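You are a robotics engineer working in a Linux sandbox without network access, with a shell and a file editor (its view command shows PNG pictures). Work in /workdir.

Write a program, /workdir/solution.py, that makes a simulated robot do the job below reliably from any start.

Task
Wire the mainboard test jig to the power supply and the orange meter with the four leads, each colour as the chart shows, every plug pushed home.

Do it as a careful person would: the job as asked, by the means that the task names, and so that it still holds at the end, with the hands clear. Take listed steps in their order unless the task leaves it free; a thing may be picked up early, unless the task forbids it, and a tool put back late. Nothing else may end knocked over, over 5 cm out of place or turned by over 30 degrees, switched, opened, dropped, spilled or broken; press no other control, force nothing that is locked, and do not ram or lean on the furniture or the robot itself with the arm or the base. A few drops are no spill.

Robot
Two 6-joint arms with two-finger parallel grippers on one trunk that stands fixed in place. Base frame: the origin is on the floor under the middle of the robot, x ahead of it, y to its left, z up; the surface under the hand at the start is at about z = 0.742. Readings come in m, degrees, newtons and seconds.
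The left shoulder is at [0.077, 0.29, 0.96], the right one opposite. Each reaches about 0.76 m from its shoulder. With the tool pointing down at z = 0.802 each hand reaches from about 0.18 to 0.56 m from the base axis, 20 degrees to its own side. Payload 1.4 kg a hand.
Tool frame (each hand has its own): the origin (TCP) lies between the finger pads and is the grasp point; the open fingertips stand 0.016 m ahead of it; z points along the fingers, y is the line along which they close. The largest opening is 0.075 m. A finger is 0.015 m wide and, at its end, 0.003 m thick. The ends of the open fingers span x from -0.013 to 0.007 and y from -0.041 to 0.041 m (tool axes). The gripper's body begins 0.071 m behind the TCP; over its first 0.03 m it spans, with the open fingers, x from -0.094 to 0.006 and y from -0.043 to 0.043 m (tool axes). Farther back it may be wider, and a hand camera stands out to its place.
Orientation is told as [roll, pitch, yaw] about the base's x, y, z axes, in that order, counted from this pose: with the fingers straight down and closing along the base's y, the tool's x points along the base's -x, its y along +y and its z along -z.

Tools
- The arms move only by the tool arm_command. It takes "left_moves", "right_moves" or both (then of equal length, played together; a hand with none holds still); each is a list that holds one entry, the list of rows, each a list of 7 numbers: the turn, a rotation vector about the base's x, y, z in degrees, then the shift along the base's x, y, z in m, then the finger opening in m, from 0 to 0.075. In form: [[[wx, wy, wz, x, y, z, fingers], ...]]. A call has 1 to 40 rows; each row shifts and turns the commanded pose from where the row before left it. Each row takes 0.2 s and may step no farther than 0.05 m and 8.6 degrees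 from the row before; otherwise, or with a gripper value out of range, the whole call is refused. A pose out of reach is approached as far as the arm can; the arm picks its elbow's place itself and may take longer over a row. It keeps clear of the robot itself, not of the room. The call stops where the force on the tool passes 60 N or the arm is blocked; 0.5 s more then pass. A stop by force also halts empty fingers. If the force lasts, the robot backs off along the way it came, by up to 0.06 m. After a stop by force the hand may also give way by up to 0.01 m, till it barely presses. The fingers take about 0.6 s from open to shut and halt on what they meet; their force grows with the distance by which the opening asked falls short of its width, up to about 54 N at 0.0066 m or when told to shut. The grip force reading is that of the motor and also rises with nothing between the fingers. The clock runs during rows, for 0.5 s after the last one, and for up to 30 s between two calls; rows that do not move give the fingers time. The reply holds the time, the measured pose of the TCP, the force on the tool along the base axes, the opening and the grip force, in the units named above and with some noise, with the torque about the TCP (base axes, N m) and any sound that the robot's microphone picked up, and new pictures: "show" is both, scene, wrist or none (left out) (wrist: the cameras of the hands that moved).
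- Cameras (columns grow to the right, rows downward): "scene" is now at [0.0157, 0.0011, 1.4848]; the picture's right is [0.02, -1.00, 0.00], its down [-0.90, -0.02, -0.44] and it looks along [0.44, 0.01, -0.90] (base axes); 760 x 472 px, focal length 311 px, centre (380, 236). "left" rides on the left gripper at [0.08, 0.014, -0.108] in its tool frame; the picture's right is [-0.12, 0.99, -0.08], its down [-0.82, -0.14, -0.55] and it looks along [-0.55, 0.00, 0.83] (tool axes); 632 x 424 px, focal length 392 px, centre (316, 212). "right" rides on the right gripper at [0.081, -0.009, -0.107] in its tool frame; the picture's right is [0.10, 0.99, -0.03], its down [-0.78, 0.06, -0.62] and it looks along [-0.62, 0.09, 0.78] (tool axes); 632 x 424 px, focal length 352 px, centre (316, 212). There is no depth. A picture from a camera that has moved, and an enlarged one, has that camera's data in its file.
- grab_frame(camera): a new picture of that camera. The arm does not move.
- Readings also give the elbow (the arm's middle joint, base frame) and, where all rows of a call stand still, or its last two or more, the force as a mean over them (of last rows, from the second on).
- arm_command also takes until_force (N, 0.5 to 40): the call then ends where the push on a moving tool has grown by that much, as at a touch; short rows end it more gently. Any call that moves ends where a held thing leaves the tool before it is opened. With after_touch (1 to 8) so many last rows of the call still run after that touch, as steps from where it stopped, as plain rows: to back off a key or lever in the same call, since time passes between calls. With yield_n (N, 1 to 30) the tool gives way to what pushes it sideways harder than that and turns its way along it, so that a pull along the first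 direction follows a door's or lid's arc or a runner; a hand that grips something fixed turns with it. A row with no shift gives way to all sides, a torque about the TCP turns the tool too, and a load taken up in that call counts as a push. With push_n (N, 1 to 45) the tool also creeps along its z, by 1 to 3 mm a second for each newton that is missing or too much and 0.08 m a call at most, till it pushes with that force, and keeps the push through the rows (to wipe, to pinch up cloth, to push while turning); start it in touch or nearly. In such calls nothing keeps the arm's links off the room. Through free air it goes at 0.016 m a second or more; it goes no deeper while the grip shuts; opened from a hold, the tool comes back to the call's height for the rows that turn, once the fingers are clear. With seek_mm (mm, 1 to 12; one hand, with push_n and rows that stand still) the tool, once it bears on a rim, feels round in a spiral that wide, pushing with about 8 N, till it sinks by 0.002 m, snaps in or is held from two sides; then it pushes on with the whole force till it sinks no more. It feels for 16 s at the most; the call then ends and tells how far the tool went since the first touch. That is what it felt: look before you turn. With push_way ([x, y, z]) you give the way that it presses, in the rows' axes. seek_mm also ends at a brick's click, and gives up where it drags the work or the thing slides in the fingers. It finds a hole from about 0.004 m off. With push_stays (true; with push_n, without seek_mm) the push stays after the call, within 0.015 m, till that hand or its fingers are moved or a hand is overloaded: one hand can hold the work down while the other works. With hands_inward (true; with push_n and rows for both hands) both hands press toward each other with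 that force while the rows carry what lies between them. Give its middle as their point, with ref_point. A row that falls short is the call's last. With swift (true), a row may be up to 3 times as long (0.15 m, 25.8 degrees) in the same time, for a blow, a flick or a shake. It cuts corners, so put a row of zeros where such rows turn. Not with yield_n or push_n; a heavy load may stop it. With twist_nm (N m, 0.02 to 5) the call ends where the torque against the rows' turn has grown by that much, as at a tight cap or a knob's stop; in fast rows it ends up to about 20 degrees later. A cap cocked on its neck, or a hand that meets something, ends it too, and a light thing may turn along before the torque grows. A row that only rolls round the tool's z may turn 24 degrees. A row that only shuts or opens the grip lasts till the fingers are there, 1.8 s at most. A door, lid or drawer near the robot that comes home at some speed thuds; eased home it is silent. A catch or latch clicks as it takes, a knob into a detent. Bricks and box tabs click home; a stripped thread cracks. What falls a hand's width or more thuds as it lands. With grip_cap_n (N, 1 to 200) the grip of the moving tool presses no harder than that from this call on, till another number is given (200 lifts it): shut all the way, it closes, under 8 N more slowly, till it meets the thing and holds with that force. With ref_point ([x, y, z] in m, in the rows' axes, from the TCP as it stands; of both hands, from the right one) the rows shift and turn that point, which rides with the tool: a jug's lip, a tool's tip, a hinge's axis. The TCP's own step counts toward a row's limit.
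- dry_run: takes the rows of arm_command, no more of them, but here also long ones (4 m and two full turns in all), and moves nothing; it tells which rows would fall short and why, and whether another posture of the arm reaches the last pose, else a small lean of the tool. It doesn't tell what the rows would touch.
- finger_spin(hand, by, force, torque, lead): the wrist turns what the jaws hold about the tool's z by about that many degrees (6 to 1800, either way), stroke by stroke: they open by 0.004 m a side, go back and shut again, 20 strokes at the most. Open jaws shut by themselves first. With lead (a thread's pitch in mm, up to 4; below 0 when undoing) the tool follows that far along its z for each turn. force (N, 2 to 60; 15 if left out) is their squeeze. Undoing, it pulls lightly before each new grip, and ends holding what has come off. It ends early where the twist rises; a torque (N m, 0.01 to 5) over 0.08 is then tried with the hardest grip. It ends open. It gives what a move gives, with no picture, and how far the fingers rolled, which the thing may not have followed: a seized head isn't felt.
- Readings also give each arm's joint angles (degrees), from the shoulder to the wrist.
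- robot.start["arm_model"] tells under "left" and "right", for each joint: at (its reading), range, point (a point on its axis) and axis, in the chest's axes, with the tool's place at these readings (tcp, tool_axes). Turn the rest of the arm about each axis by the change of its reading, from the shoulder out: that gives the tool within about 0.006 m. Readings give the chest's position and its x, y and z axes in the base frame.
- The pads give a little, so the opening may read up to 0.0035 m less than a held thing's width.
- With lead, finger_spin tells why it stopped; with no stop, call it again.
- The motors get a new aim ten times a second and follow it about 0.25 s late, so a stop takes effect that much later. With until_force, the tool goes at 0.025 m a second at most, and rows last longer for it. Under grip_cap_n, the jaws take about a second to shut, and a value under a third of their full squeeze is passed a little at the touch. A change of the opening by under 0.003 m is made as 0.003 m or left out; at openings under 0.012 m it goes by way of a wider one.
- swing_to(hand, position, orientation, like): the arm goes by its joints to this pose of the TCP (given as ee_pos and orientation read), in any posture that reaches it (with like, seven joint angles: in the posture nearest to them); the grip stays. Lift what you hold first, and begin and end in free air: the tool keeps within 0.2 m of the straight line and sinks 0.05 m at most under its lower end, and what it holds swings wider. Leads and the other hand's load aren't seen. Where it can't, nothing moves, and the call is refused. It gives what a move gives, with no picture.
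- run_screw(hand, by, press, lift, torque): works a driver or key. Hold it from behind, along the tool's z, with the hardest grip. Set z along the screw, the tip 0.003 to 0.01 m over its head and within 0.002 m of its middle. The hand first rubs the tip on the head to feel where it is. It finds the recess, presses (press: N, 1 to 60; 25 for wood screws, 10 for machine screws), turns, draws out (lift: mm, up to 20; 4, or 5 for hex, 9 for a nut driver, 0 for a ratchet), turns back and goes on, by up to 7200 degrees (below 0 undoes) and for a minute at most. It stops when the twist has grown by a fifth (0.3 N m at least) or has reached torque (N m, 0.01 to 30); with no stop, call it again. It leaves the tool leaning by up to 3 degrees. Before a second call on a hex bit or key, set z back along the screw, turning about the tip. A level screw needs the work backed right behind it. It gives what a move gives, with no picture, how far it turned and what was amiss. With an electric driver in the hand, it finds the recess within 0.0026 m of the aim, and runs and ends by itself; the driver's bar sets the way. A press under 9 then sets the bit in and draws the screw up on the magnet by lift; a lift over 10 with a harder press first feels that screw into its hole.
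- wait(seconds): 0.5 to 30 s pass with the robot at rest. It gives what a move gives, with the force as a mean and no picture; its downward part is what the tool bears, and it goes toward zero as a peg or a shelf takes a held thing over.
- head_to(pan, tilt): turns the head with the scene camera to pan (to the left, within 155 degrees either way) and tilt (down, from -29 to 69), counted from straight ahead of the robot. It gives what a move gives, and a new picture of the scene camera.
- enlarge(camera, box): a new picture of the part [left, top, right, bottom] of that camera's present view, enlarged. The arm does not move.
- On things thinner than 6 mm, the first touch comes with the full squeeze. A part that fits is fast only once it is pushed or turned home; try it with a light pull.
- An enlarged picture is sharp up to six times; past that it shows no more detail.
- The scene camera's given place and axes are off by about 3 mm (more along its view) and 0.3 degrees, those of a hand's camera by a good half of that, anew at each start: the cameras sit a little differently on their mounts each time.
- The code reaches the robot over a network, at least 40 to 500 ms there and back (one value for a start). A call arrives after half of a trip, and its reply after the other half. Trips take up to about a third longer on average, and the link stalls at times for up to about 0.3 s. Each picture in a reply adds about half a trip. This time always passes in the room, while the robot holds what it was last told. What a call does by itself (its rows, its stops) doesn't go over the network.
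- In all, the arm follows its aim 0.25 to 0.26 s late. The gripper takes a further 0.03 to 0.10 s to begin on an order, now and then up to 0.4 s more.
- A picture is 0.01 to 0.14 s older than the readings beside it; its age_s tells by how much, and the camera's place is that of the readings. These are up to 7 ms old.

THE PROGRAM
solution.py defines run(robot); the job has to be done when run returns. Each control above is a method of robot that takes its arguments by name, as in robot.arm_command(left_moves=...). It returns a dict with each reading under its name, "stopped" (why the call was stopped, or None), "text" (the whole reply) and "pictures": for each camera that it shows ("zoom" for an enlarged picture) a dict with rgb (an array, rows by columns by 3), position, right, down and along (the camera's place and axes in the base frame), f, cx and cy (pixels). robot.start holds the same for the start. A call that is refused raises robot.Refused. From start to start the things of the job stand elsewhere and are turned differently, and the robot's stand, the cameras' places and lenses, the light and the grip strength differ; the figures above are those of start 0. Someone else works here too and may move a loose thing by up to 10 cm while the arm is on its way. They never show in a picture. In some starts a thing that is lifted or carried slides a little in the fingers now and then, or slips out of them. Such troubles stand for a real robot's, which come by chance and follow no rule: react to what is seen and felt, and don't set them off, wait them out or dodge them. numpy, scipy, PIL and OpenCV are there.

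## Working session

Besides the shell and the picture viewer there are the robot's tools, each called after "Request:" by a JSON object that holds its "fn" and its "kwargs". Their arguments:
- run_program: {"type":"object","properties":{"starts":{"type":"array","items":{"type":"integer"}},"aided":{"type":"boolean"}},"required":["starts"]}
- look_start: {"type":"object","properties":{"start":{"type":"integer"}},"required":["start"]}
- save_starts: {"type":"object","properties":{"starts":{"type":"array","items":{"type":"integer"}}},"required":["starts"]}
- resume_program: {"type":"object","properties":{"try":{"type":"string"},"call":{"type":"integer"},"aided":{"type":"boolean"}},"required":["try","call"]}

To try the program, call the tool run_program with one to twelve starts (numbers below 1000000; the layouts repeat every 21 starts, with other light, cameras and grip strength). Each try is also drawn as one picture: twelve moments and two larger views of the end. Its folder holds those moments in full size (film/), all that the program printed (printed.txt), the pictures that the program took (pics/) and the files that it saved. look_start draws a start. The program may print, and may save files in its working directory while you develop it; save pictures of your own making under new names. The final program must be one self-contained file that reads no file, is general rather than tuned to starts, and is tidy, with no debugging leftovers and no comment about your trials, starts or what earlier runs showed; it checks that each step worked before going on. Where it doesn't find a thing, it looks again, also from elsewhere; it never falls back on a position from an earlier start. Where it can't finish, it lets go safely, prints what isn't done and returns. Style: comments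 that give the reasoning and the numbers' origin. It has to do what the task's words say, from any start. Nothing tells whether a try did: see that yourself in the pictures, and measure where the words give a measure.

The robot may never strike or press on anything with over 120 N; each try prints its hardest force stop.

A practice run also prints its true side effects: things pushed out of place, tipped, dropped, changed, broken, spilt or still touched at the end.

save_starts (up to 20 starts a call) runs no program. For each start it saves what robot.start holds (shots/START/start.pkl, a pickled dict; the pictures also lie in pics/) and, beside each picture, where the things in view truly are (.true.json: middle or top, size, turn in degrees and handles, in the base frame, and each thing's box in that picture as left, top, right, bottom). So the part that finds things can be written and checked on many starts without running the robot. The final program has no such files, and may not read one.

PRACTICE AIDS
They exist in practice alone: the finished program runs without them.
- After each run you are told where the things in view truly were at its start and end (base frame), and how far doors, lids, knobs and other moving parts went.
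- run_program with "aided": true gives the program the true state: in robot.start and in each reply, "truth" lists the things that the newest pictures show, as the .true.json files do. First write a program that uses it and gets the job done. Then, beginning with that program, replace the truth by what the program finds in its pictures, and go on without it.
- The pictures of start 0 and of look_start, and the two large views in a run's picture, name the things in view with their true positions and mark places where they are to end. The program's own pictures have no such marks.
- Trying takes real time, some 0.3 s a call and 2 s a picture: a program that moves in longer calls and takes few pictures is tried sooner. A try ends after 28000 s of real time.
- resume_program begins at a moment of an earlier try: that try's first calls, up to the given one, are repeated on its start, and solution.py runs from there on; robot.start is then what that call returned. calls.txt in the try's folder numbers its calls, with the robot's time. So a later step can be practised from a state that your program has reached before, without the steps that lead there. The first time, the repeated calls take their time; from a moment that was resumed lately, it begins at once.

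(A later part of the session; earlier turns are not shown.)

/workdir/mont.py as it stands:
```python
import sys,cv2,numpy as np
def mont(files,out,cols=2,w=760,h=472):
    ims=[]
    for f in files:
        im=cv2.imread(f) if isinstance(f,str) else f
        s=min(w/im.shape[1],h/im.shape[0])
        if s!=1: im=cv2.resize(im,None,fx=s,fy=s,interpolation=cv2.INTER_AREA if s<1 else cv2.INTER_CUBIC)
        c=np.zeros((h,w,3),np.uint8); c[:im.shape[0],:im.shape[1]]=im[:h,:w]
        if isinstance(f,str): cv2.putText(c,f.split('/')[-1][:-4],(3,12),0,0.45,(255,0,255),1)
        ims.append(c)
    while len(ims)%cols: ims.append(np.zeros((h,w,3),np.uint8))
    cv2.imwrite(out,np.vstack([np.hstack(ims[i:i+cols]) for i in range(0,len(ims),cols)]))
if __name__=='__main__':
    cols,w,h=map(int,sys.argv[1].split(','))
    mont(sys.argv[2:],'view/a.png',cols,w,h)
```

Request:
{"fn": "run_program", "kwargs": {"starts": [21,1,2,3,4,5,6,7,8,9,10], "aided": true}}

```text
start 21: the program ran to its end; ended at 11 s after 11 calls; force stops 0; side effects: none; picture: runs/020_start21/film.png
truly, at the start (base frame, m): red patch lead middle [0.353, 0.103, 0.746]; red banana plug middle [0.37, 0.329, 0.748], turned -28.0 degrees; red banana plug middle [0.406, -0.124, 0.748], turned 11.0 degrees; yellow patch lead middle [0.353, -0.129, 0.746]; yellow banana plug middle [0.399, 0.092, 0.748], turned -16.0 degrees; yellow banana plug middle [0.398, -0.345, 0.748], turned -1.0 degrees; black patch lead middle [0.28, 0.0, 0.746]; black banana plug middle [0.247, 0.223, 0.748], turned 16.0 degrees; black banana plug middle [0.23, -0.222, 0.748], turned -8.0 degrees; blue patch lead middle [0.265, -0.127, 0.745]; blue banana plug middle [0.234, 0.092, 0.748], turned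 33.0 degrees; blue banana plug middle [0.315, -0.334, 0.748], turned 35.0 degrees; small power supply middle [0.447, 0.247, 0.806], turned -87.0 degrees; orange meter middle [0.504, -0.289, 0.76], turned -86.0 degrees
truly, at the end (base frame, m): red patch lead middle [0.353, 0.103, 0.746]; red banana plug middle [0.37, 0.329, 0.748], turned -28.0 degrees; red banana plug middle [0.406, -0.124, 0.748], turned 11.0 degrees; yellow patch lead middle [0.353, -0.129, 0.746]; yellow banana plug middle [0.399, 0.092, 0.748], turned -16.0 degrees; yellow banana plug middle [0.398, -0.345, 0.748], turned -1.0 degrees; black patch lead middle [0.28, 0.0, 0.746]; black banana plug middle [0.247, 0.223, 0.748], turned 16.0 degrees; black banana plug middle [0.23, -0.222, 0.748], turned -8.0 degrees; blue patch lead middle [0.265, -0.127, 0.745]; blue banana plug middle [0.234, 0.092, 0.748], turned 33.0 degrees; blue banana plug middle [0.315, -0.334, 0.748], turned 35.0 degrees

start 1: the program ran to its end; ended at 11 s after 11 calls; force stops 0; side effects: none; picture: runs/020_start1/film.png
truly, at the start (base frame, m): red patch lead middle [0.391, 0.233, 0.745]; red banana plug middle [0.345, 0.445, 0.748], turned 42.0 degrees; red banana plug middle [0.425, 0.009, 0.748], turned 23.0 degrees; yellow patch lead middle [0.36, 0.014, 0.745]; yellow banana plug middle [0.281, 0.216, 0.748], turned 37.0 degrees; yellow banana plug middle [0.344, -0.213, 0.748], turned -27.0 degrees; black patch lead middle [0.262, 0.137, 0.747]; black banana plug middle [0.285, 0.352, 0.749], turned 16.0 degrees; black banana plug middle [0.326, -0.071, 0.748], turned 33.0 degrees; blue patch lead middle [0.356, 0.081, 0.746]; blue banana plug middle [0.281, 0.301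, 0.748], turned 18.0 degrees; blue banana plug middle [0.475, -0.118, 0.748], turned 31.0 degrees; small power supply middle [0.508, 0.439, 0.804], turned -102.0 degrees; orange meter middle [0.566, -0.149, 0.76], turned -82.0 degrees
truly, at the end (base frame, m): red patch lead middle [0.391, 0.233, 0.745]; red banana plug middle [0.345, 0.445, 0.748], turned 42.0 degrees; red banana plug middle [0.425, 0.009, 0.748], turned 23.0 degrees; yellow patch lead middle [0.36, 0.014, 0.745]; yellow banana plug middle [0.281, 0.216, 0.748], turned 37.0 degrees; yellow banana plug middle [0.344, -0.213, 0.748], turned -27.0 degrees; black patch lead middle [0.262, 0.137, 0.747]; black banana plug middle [0.285, 0.352, 0.749], turned 16.0 degrees; black banana plug middle [0.326, -0.071, 0.748], turned 33.0 degrees; blue patch lead middle [0.356, 0.081, 0.746]; blue banana plug middle [0.281, 0.301, 0.748], turned 18.0 degrees; blue banana plug middle [0.475, -0.118, 0.748], turned 31.0 degrees

start 2: the program ran to its end; ended at 11 s after 11 calls; force stops 0; side effects: none; picture: runs/020_start2/film.png
truly, at the start (base frame, m): red patch lead middle [0.397, 0.169, 0.735]; red banana plug middle [0.359, 0.404, 0.738], turned 9.0 degrees; red banana plug middle [0.434, -0.065, 0.738], turned 9.0 degrees; yellow patch lead middle [0.334, 0.103, 0.737]; yellow banana plug middle [0.282, 0.304, 0.738], turned 25.0 degrees; yellow banana plug middle [0.373, -0.095, 0.738], turned 45.0 degrees; black patch lead middle [0.36, 0.317, 0.736]; black banana plug middle [0.367, 0.54, 0.738], turned -11.0 degrees; black banana plug middle [0.378, 0.092, 0.738], turned -4.0 degrees; blue patch lead middle [0.332, 0.02, 0.735]; blue banana plug middle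 [0.254, 0.216, 0.738], turned 4.0 degrees; blue banana plug middle [0.344, -0.186, 0.738], turned 10.0 degrees; small power supply middle [0.513, 0.42, 0.796], turned -103.0 degrees; orange meter middle [0.587, -0.148, 0.751], turned -83.0 degrees
truly, at the end (base frame, m): red patch lead middle [0.397, 0.169, 0.735]; red banana plug middle [0.359, 0.404, 0.738], turned 9.0 degrees; red banana plug middle [0.434, -0.065, 0.738], turned 9.0 degrees; yellow patch lead middle [0.334, 0.103, 0.737]; yellow banana plug middle [0.282, 0.304, 0.738], turned 25.0 degrees; yellow banana plug middle [0.373, -0.095, 0.738], turned 45.0 degrees; black patch lead middle [0.36, 0.317, 0.736]; black banana plug middle [0.367, 0.54, 0.738], turned -11.0 degrees; black banana plug middle [0.378, 0.092, 0.738], turned -4.0 degrees; blue patch lead middle [0.332, 0.02, 0.735]; blue banana plug middle [0.254, 0.216, 0.738], turned 4.0 degrees; blue banana plug middle [0.344, -0.186, 0.738], turned 10.0 degrees

start 3: the program ran to its end; ended at 12 s after 11 calls; force stops 0; side effects: none; picture: runs/020_start3/film.png
truly, at the start (base frame, m): red patch lead middle [0.358, -0.001, 0.744]; red banana plug middle [0.31, 0.224, 0.745], turned -7.0 degrees; red banana plug middle [0.417, -0.227, 0.745], turned 9.0 degrees; yellow patch lead middle [0.37, -0.036, 0.744]; yellow banana plug middle [0.421, 0.184, 0.745], turned -37.0 degrees; yellow banana plug middle [0.335, -0.264, 0.745], turned -14.0 degrees; black patch lead middle [0.364, 0.175, 0.742]; black banana plug middle [0.392, 0.41, 0.745], turned -7.0 degrees; black banana plug middle [0.336, -0.059, 0.745], turned -7.0 degrees; blue patch lead middle [0.368, -0.174, 0.744]; blue banana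 plug middle [0.35, 0.06, 0.749], turned 12.0 degrees; blue banana plug middle [0.366, -0.41, 0.745], turned 0.0 degrees; orange meter middle [0.532, -0.305, 0.757], turned -92.0 degrees; small power supply middle [0.543, 0.281, 0.8], turned -132.0 degrees
truly, at the end (base frame, m): red patch lead middle [0.358, -0.001, 0.744]; red banana plug middle [0.31, 0.224, 0.745], turned -7.0 degrees; red banana plug middle [0.417, -0.227, 0.745], turned 9.0 degrees; yellow patch lead middle [0.37, -0.036, 0.744]; yellow banana plug middle [0.421, 0.184, 0.745], turned -37.0 degrees; yellow banana plug middle [0.335, -0.264, 0.745], turned -14.0 degrees; black patch lead middle [0.364, 0.175, 0.742]; black banana plug middle [0.392, 0.41, 0.745], turned -7.0 degrees; black banana plug middle [0.336, -0.059, 0.745], turned -7.0 degrees; blue patch lead middle [0.368, -0.174, 0.744]; blue banana plug middle [0.35, 0.06, 0.749], turned 12.0 degrees; blue banana plug middle [0.366, -0.41, 0.745], turned 0.0 degrees; door lever middle [0.132, 0.645, 1.02], turned to -0.0 degrees (shut 0.0, open 40.0)
truly, parts that move: door lever turns from 0 (shut) to 40 (open) degrees: -0 at the start, -0 to -0 on the way, -0 at the end

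start 4: the program ran to its end; ended at 11 s after 11 calls; force stops 0; side effects: none; picture: runs/020_start4/film.png
truly, at the start (base frame, m): red patch lead middle [0.397, -0.114, 0.75]; red banana plug middle [0.441, 0.111, 0.752], turned 0.0 degrees; red banana plug middle [0.341, -0.32, 0.752], turned 34.0 degrees; yellow patch lead middle [0.369, -0.176, 0.749]; yellow banana plug middle [0.417, 0.039, 0.752], turned -15.0 degrees; yellow banana plug middle [0.349, -0.394, 0.752], turned 29.0 degrees; black patch lead middle [0.36, 0.049, 0.749]; black banana plug middle [0.398, 0.277, 0.752], turned -2.0 degrees; black banana plug middle [0.275, -0.168, 0.752], turned -17.0 degrees; blue patch lead middle [0.318, -0.205, 0.749]; blue banana plug middle [0.383, 0.022, 0.752], turned -16.0 degrees; blue banana plug middle [0.289, -0.435, 0.752], turned 6.0 degrees; small power supply middle [0.564, 0.124, 0.808], turned -73.0 degrees; orange meter middle [0.474, -0.433, 0.764], turned -100.0 degrees
truly, at the end (base frame, m): red patch lead middle [0.397, -0.114, 0.75]; red banana plug middle [0.441, 0.111, 0.752], turned 0.0 degrees; red banana plug middle [0.341, -0.32, 0.752], turned 34.0 degrees; yellow patch lead middle [0.369, -0.176, 0.749]; yellow banana plug middle [0.417, 0.039, 0.752], turned -15.0 degrees; yellow banana plug middle [0.349, -0.394, 0.752], turned 29.0 degrees; black patch lead middle [0.36, 0.049, 0.749]; black banana plug middle [0.398, 0.277, 0.752], turned -2.0 degrees; black banana plug middle [0.275, -0.168, 0.752], turned -17.0 degrees; blue patch lead middle [0.318, -0.205, 0.749]; blue banana plug middle [0.383, 0.022, 0.752], turned -16.0 degrees; blue banana plug middle [0.289, -0.435, 0.752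], turned 6.0 degrees; door lever middle [0.208, 0.562, 1.027], turned to -0.0 degrees (shut 0.0, open 40.0)
truly, parts that move: door lever turns from 0 (shut) to 40 (open) degrees: -0 at the start, -0 to -0 on the way, -0 at the end

start 5: the program ran to its end; ended at 12 s after 11 calls; force stops 0; side effects: none; picture: runs/020_start5/film.png
truly, at the start (base frame, m): red patch lead middle [0.395, 0.059, 0.75]; red banana plug middle [0.406, 0.292, 0.751], turned 3.0 degrees; red banana plug middle [0.399, -0.17, 0.755], turned 15.0 degrees; yellow patch lead middle [0.399, -0.018, 0.75]; yellow banana plug middle [0.393, 0.209, 0.751], turned 15.0 degrees; yellow banana plug middle [0.404, -0.249, 0.751], turned 2.0 degrees; black patch lead middle [0.387, 0.134, 0.749]; black banana plug middle [0.34, 0.364, 0.751], turned 10.0 degrees; black banana plug middle [0.435, -0.096, 0.751], turned 13.0 degrees; blue patch lead middle [0.4, -0.094, 0.749]; blue banana plug middle [0.372, 0.137, 0.751], turned -1.0 degrees; blue banana plug middle [0.441, -0.324, 0.751], turned 2.0 degrees; small power supply middle [0.536, 0.316, 0.806], turned -73.0 degrees; orange meter middle [0.537, -0.218, 0.763], turned -92.0 degrees
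truly, at the end (base frame, m): red patch lead middle [0.395, 0.059, 0.75]; red banana plug middle [0.406, 0.292, 0.751], turned 3.0 degrees; red banana plug middle [0.399, -0.17, 0.755], turned 15.0 degrees; yellow patch lead middle [0.399, -0.018, 0.75]; yellow banana plug middle [0.393, 0.209, 0.751], turned 15.0 degrees; yellow banana plug middle [0.404, -0.249, 0.751], turned 2.0 degrees; black patch lead middle [0.387, 0.134, 0.749]; black banana plug middle [0.34, 0.364, 0.751], turned 10.0 degrees; black banana plug middle [0.435, -0.096, 0.751], turned 13.0 degrees; blue patch lead middle [0.4, -0.094, 0.749]; blue banana plug middle [0.372, 0.137, 0.751], turned -1.0 degrees; blue banana plug middle [0.441, -0.324, 0.751], turned 2.0 degrees

start 6: the program ran to its end; ended at 11 s after 11 calls; force stops 0; side effects: none; picture: runs/020_start6/film.png
truly, at the start (base frame, m): red patch lead middle [0.385, 0.296, 0.734]; red banana plug middle [0.329, 0.527, 0.737], turned 15.0 degrees; red banana plug middle [0.453, 0.068, 0.737], turned 15.0 degrees; yellow patch lead middle [0.431, 0.023, 0.734]; yellow banana plug middle [0.33, 0.191, 0.737], turned 39.0 degrees; yellow banana plug middle [0.478, -0.167, 0.737], turned -8.0 degrees; black patch lead middle [0.316, 0.155, 0.735]; black banana plug middle [0.326, 0.349, 0.737], turned 47.0 degrees; black banana plug middle [0.336, -0.054, 0.737], turned 33.0 degrees; blue patch lead middle [0.358, 0.008, 0.735]; blue banana plug middle [0.26, 0.209, 0.737], turned -7.0 degrees; blue banana plug middle [0.516, -0.167, 0.738], turned 36.0 degrees; small power supply middle [0.502, 0.457, 0.796], turned -105.0 degrees
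truly, at the end (base frame, m): red patch lead middle [0.385, 0.296, 0.734]; red banana plug middle [0.329, 0.527, 0.737], turned 15.0 degrees; red banana plug middle [0.453, 0.068, 0.737], turned 15.0 degrees; yellow patch lead middle [0.431, 0.023, 0.734]; yellow banana plug middle [0.33, 0.191, 0.737], turned 39.0 degrees; yellow banana plug middle [0.478, -0.167, 0.737], turned -8.0 degrees; black patch lead middle [0.316, 0.155, 0.735]; black banana plug middle [0.326, 0.349, 0.737], turned 47.0 degrees; black banana plug middle [0.336, -0.054, 0.737], turned 33.0 degrees; blue patch lead middle [0.358, 0.008, 0.735]; blue banana plug middle [0.26, 0.209, 0.737], turned -7.0 degrees; blue banana plug middle [0.516, -0.167, 0.738], turned 36.0 degrees

start 7: the program ran to its end; ended at 11 s after 11 calls; force stops 0; side effects: none; picture: runs/020_start7/film.png
truly, at the start (base frame, m): red patch lead middle [0.46, -0.018, 0.747]; red banana plug middle [0.48, 0.219, 0.749], turned -5.0 degrees; red banana plug middle [0.442, -0.255, 0.749], turned -4.0 degrees; yellow patch lead middle [0.438, -0.152, 0.749]; yellow banana plug middle [0.499, 0.064, 0.749], turned -37.0 degrees; yellow banana plug middle [0.434, -0.382, 0.749], turned 5.0 degrees; black patch lead middle [0.323, 0.026, 0.746]; black banana plug middle [0.416, 0.215, 0.749], turned -62.0 degrees; black banana plug middle [0.362, -0.198, 0.749], turned 15.0 degrees; blue patch lead middle [0.296, -0.243, 0.746]; blue banana plug middle [0.408, -0.046, 0.749], turned -61.0 degrees; blue banana plug middle [0.246, -0.466, 0.749], turned 9.0 degrees; orange meter middle [0.548, -0.388, 0.762], turned -98.0 degrees; small power supply middle [0.628, 0.147, 0.808], turned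 -76.0 degrees
truly, at the end (base frame, m): red patch lead middle [0.46, -0.018, 0.747]; red banana plug middle [0.48, 0.219, 0.749], turned -5.0 degrees; red banana plug middle [0.442, -0.255, 0.749], turned -4.0 degrees; yellow patch lead middle [0.438, -0.152, 0.749]; yellow banana plug middle [0.499, 0.064, 0.749], turned -37.0 degrees; yellow banana plug middle [0.434, -0.382, 0.749], turned 5.0 degrees; black patch lead middle [0.323, 0.026, 0.746]; black banana plug middle [0.416, 0.215, 0.749], turned -62.0 degrees; black banana plug middle [0.362, -0.198, 0.749], turned 15.0 degrees; blue patch lead middle [0.296, -0.243, 0.746]; blue banana plug middle [0.408, -0.046, 0.749], turned -61.0 degrees; blue banana plug middle [0.246, -0.466, 0.749], turned 9.0 degrees; door lever middle [0.254, 0.599, 1.024], turned to -0.0 degrees (shut 0.0, open 40.0)
truly, parts that move: door lever turns from 0 (shut) to 40 (open) degrees: -0 at the start, -0 to -0 on the way, -0 at the end

start 8: the program ran to its end; ended at 11 s after 11 calls; force stops 0; side effects: none; picture: runs/020_start8/film.png
truly, at the start (base frame, m): red patch lead middle [0.308, 0.119, 0.753]; red banana plug middle [0.265, 0.306, 0.755], turned -46.0 degrees; red banana plug middle [0.402, -0.08, 0.755], turned 49.0 degrees; yellow patch lead middle [0.401, 0.033, 0.753]; yellow banana plug middle [0.266, 0.217, 0.755], turned 22.0 degrees; yellow banana plug middle [0.486, -0.171, 0.755], turned 7.0 degrees; black patch lead middle [0.318, 0.127, 0.753]; black banana plug middle [0.198, 0.296, 0.755], turned -6.0 degrees; black banana plug middle [0.517, 0.025, 0.755], turned 83.0 degrees; blue patch lead middle [0.355, -0.119, 0.751]; blue banana plug middle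 [0.237, 0.08, 0.755], turned 36.0 degrees; blue banana plug middle [0.515, -0.247, 0.755], turned 91.0 degrees; small power supply middle [0.314, 0.451, 0.812], turned -43.0 degrees
truly, at the end (base frame, m): red patch lead middle [0.308, 0.119, 0.753]; red banana plug middle [0.265, 0.306, 0.755], turned -46.0 degrees; red banana plug middle [0.402, -0.08, 0.755], turned 49.0 degrees; yellow patch lead middle [0.401, 0.033, 0.753]; yellow banana plug middle [0.266, 0.217, 0.755], turned 22.0 degrees; yellow banana plug middle [0.486, -0.171, 0.755], turned 7.0 degrees; black patch lead middle [0.318, 0.127, 0.753]; black banana plug middle [0.198, 0.296, 0.755], turned -6.0 degrees; black banana plug middle [0.517, 0.025, 0.755], turned 83.0 degrees; blue patch lead middle [0.355, -0.119, 0.751]; blue banana plug middle [0.237, 0.08, 0.755], turned 36.0 degrees; blue banana plug middle [0.515, -0.247, 0.755], turned 91.0 degrees

start 9: the program ran to its end; ended at 17 s after 11 calls; force stops 0; side effects: none; picture: runs/020_start9/film.png
truly, at the start (base frame, m): red patch lead middle [0.446, 0.031, 0.742]; red banana plug middle [0.469, 0.262, 0.745], turned -13.0 degrees; red banana plug middle [0.387, -0.172, 0.745], turned -69.0 degrees; yellow patch lead middle [0.38, -0.215, 0.742]; yellow banana plug middle [0.401, 0.019, 0.745], turned -5.0 degrees; yellow banana plug middle [0.36, -0.45, 0.745], turned -5.0 degrees; black patch lead middle [0.326, 0.059, 0.743]; black banana plug middle [0.396, 0.271, 0.745], turned -30.0 degrees; black banana plug middle [0.339, -0.169, 0.745], turned 0.0 degrees; blue patch lead middle [0.291, -0.14, 0.742]; blue banana plug middle [0.35, 0.074, 0.745], turned 7.0 degrees; blue banana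 plug middle [0.26, -0.364, 0.745], turned -12.0 degrees; orange meter middle [0.461, -0.387, 0.757], turned -104.0 degrees; small power supply middle [0.592, 0.193, 0.8], turned -97.0 degrees
truly, at the end (base frame, m): red patch lead middle [0.446, 0.031, 0.742]; red banana plug middle [0.469, 0.262, 0.745], turned -13.0 degrees; red banana plug middle [0.387, -0.172, 0.745], turned -69.0 degrees; yellow patch lead middle [0.38, -0.215, 0.742]; yellow banana plug middle [0.401, 0.019, 0.745], turned -5.0 degrees; yellow banana plug middle [0.36, -0.45, 0.745], turned -5.0 degrees; black patch lead middle [0.326, 0.059, 0.743]; black banana plug middle [0.396, 0.271, 0.745], turned -30.0 degrees; black banana plug middle [0.339, -0.169, 0.745], turned 0.0 degrees; blue patch lead middle [0.291, -0.14, 0.742]; blue banana plug middle [0.35, 0.074, 0.745], turned 7.0 degrees; blue banana plug middle [0.26, -0.364, 0.745], turned -12.0 degrees; door lever middle [0.277, 0.626, 1.02], turned to -0.0 degrees (shut 0.0, open 40.0)
truly, parts that move: door lever turns from 0 (shut) to 40 (open) degrees: -0 at the start, -0 to -0 on the way, -0 at the end

start 10: the program crashed; ended at 7 s after 2 calls; force stops 0; side effects: none; picture: runs/020_start10/film.png
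truly, at the start (base frame, m): red patch lead middle [0.345, 0.05, 0.744]; red banana plug middle [0.324, 0.271, 0.747], turned 9.0 degrees; red banana plug middle [0.437, -0.141, 0.747], turned 49.0 degrees; yellow patch lead middle [0.366, -0.186, 0.744]; yellow banana plug middle [0.421, 0.023, 0.747], turned -8.0 degrees; yellow banana plug middle [0.437, -0.355, 0.747], turned 71.0 degrees; black patch lead middle [0.298, 0.125, 0.744]; black banana plug middle [0.271, 0.361, 0.747], turned 6.0 degrees; black banana plug middle [0.325, -0.111, 0.747], turned 6.0 degrees; blue patch lead middle [0.252, -0.095, 0.743]; blue banana plug middle [0.266, 0.132, 0.747], turned 11.0 degrees; blue banana plug middle [0.278, -0.303, 0.747], turned 41.0 degrees; orange meter middle [0.536, -0.269, 0.759], turned -85.0 degrees; small power supply middle [0.482, 0.319, 0.806], turned -27.0 degrees
truly, at the end (base frame, m): red patch lead middle [0.345, 0.05, 0.744]; red banana plug middle [0.324, 0.271, 0.747], turned 9.0 degrees; red banana plug middle [0.437, -0.141, 0.747], turned 49.0 degrees; yellow patch lead middle [0.366, -0.186, 0.744]; yellow banana plug middle [0.421, 0.023, 0.747], turned -8.0 degrees; yellow banana plug middle [0.437, -0.355, 0.747], turned 71.0 degrees; black patch lead middle [0.298, 0.125, 0.744]; black banana plug middle [0.271, 0.361, 0.747], turned 6.0 degrees; black banana plug middle [0.325, -0.111, 0.747], turned 6.0 degrees; blue patch lead middle [0.252, -0.095, 0.743]; blue banana plug middle [0.266, 0.132, 0.747], turned 11.0 degrees; blue banana plug middle [0.278, -0.303, 0.747], turned 41.0 degrees
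Traceback (most recent call last):
  File "solution.py", line 356, in run
    for s in('left','right'): Arm(link,s).move([Arm.PARK])
                              ~~~~~~~~~~~~~~~~^^^^^^^^^^^^
  File "solution.py", line 337, in move
    self.play(path, rest)
    ~~~~~~~~~^^^^^^^^^^^^
  File "solution.py", line 331, in play
    raise Failed(f"the {self.side} arm was stopped: {reply['stopped'] or 'out of reach'}")
<run_path>.Failed: the right arm was stopped: out of reach
```

```bash
cd /workdir; python3 mont.py 3,700,435 $(for i in 21 1 2 3 4 5 6 7 8 9 10; do ls runs/020_start$i/pics/*scene.png | tail -1; done) $(ls runs/020_start8/pics/*scene.png | tail -2 | head -1)
```

```text
(no output)
```

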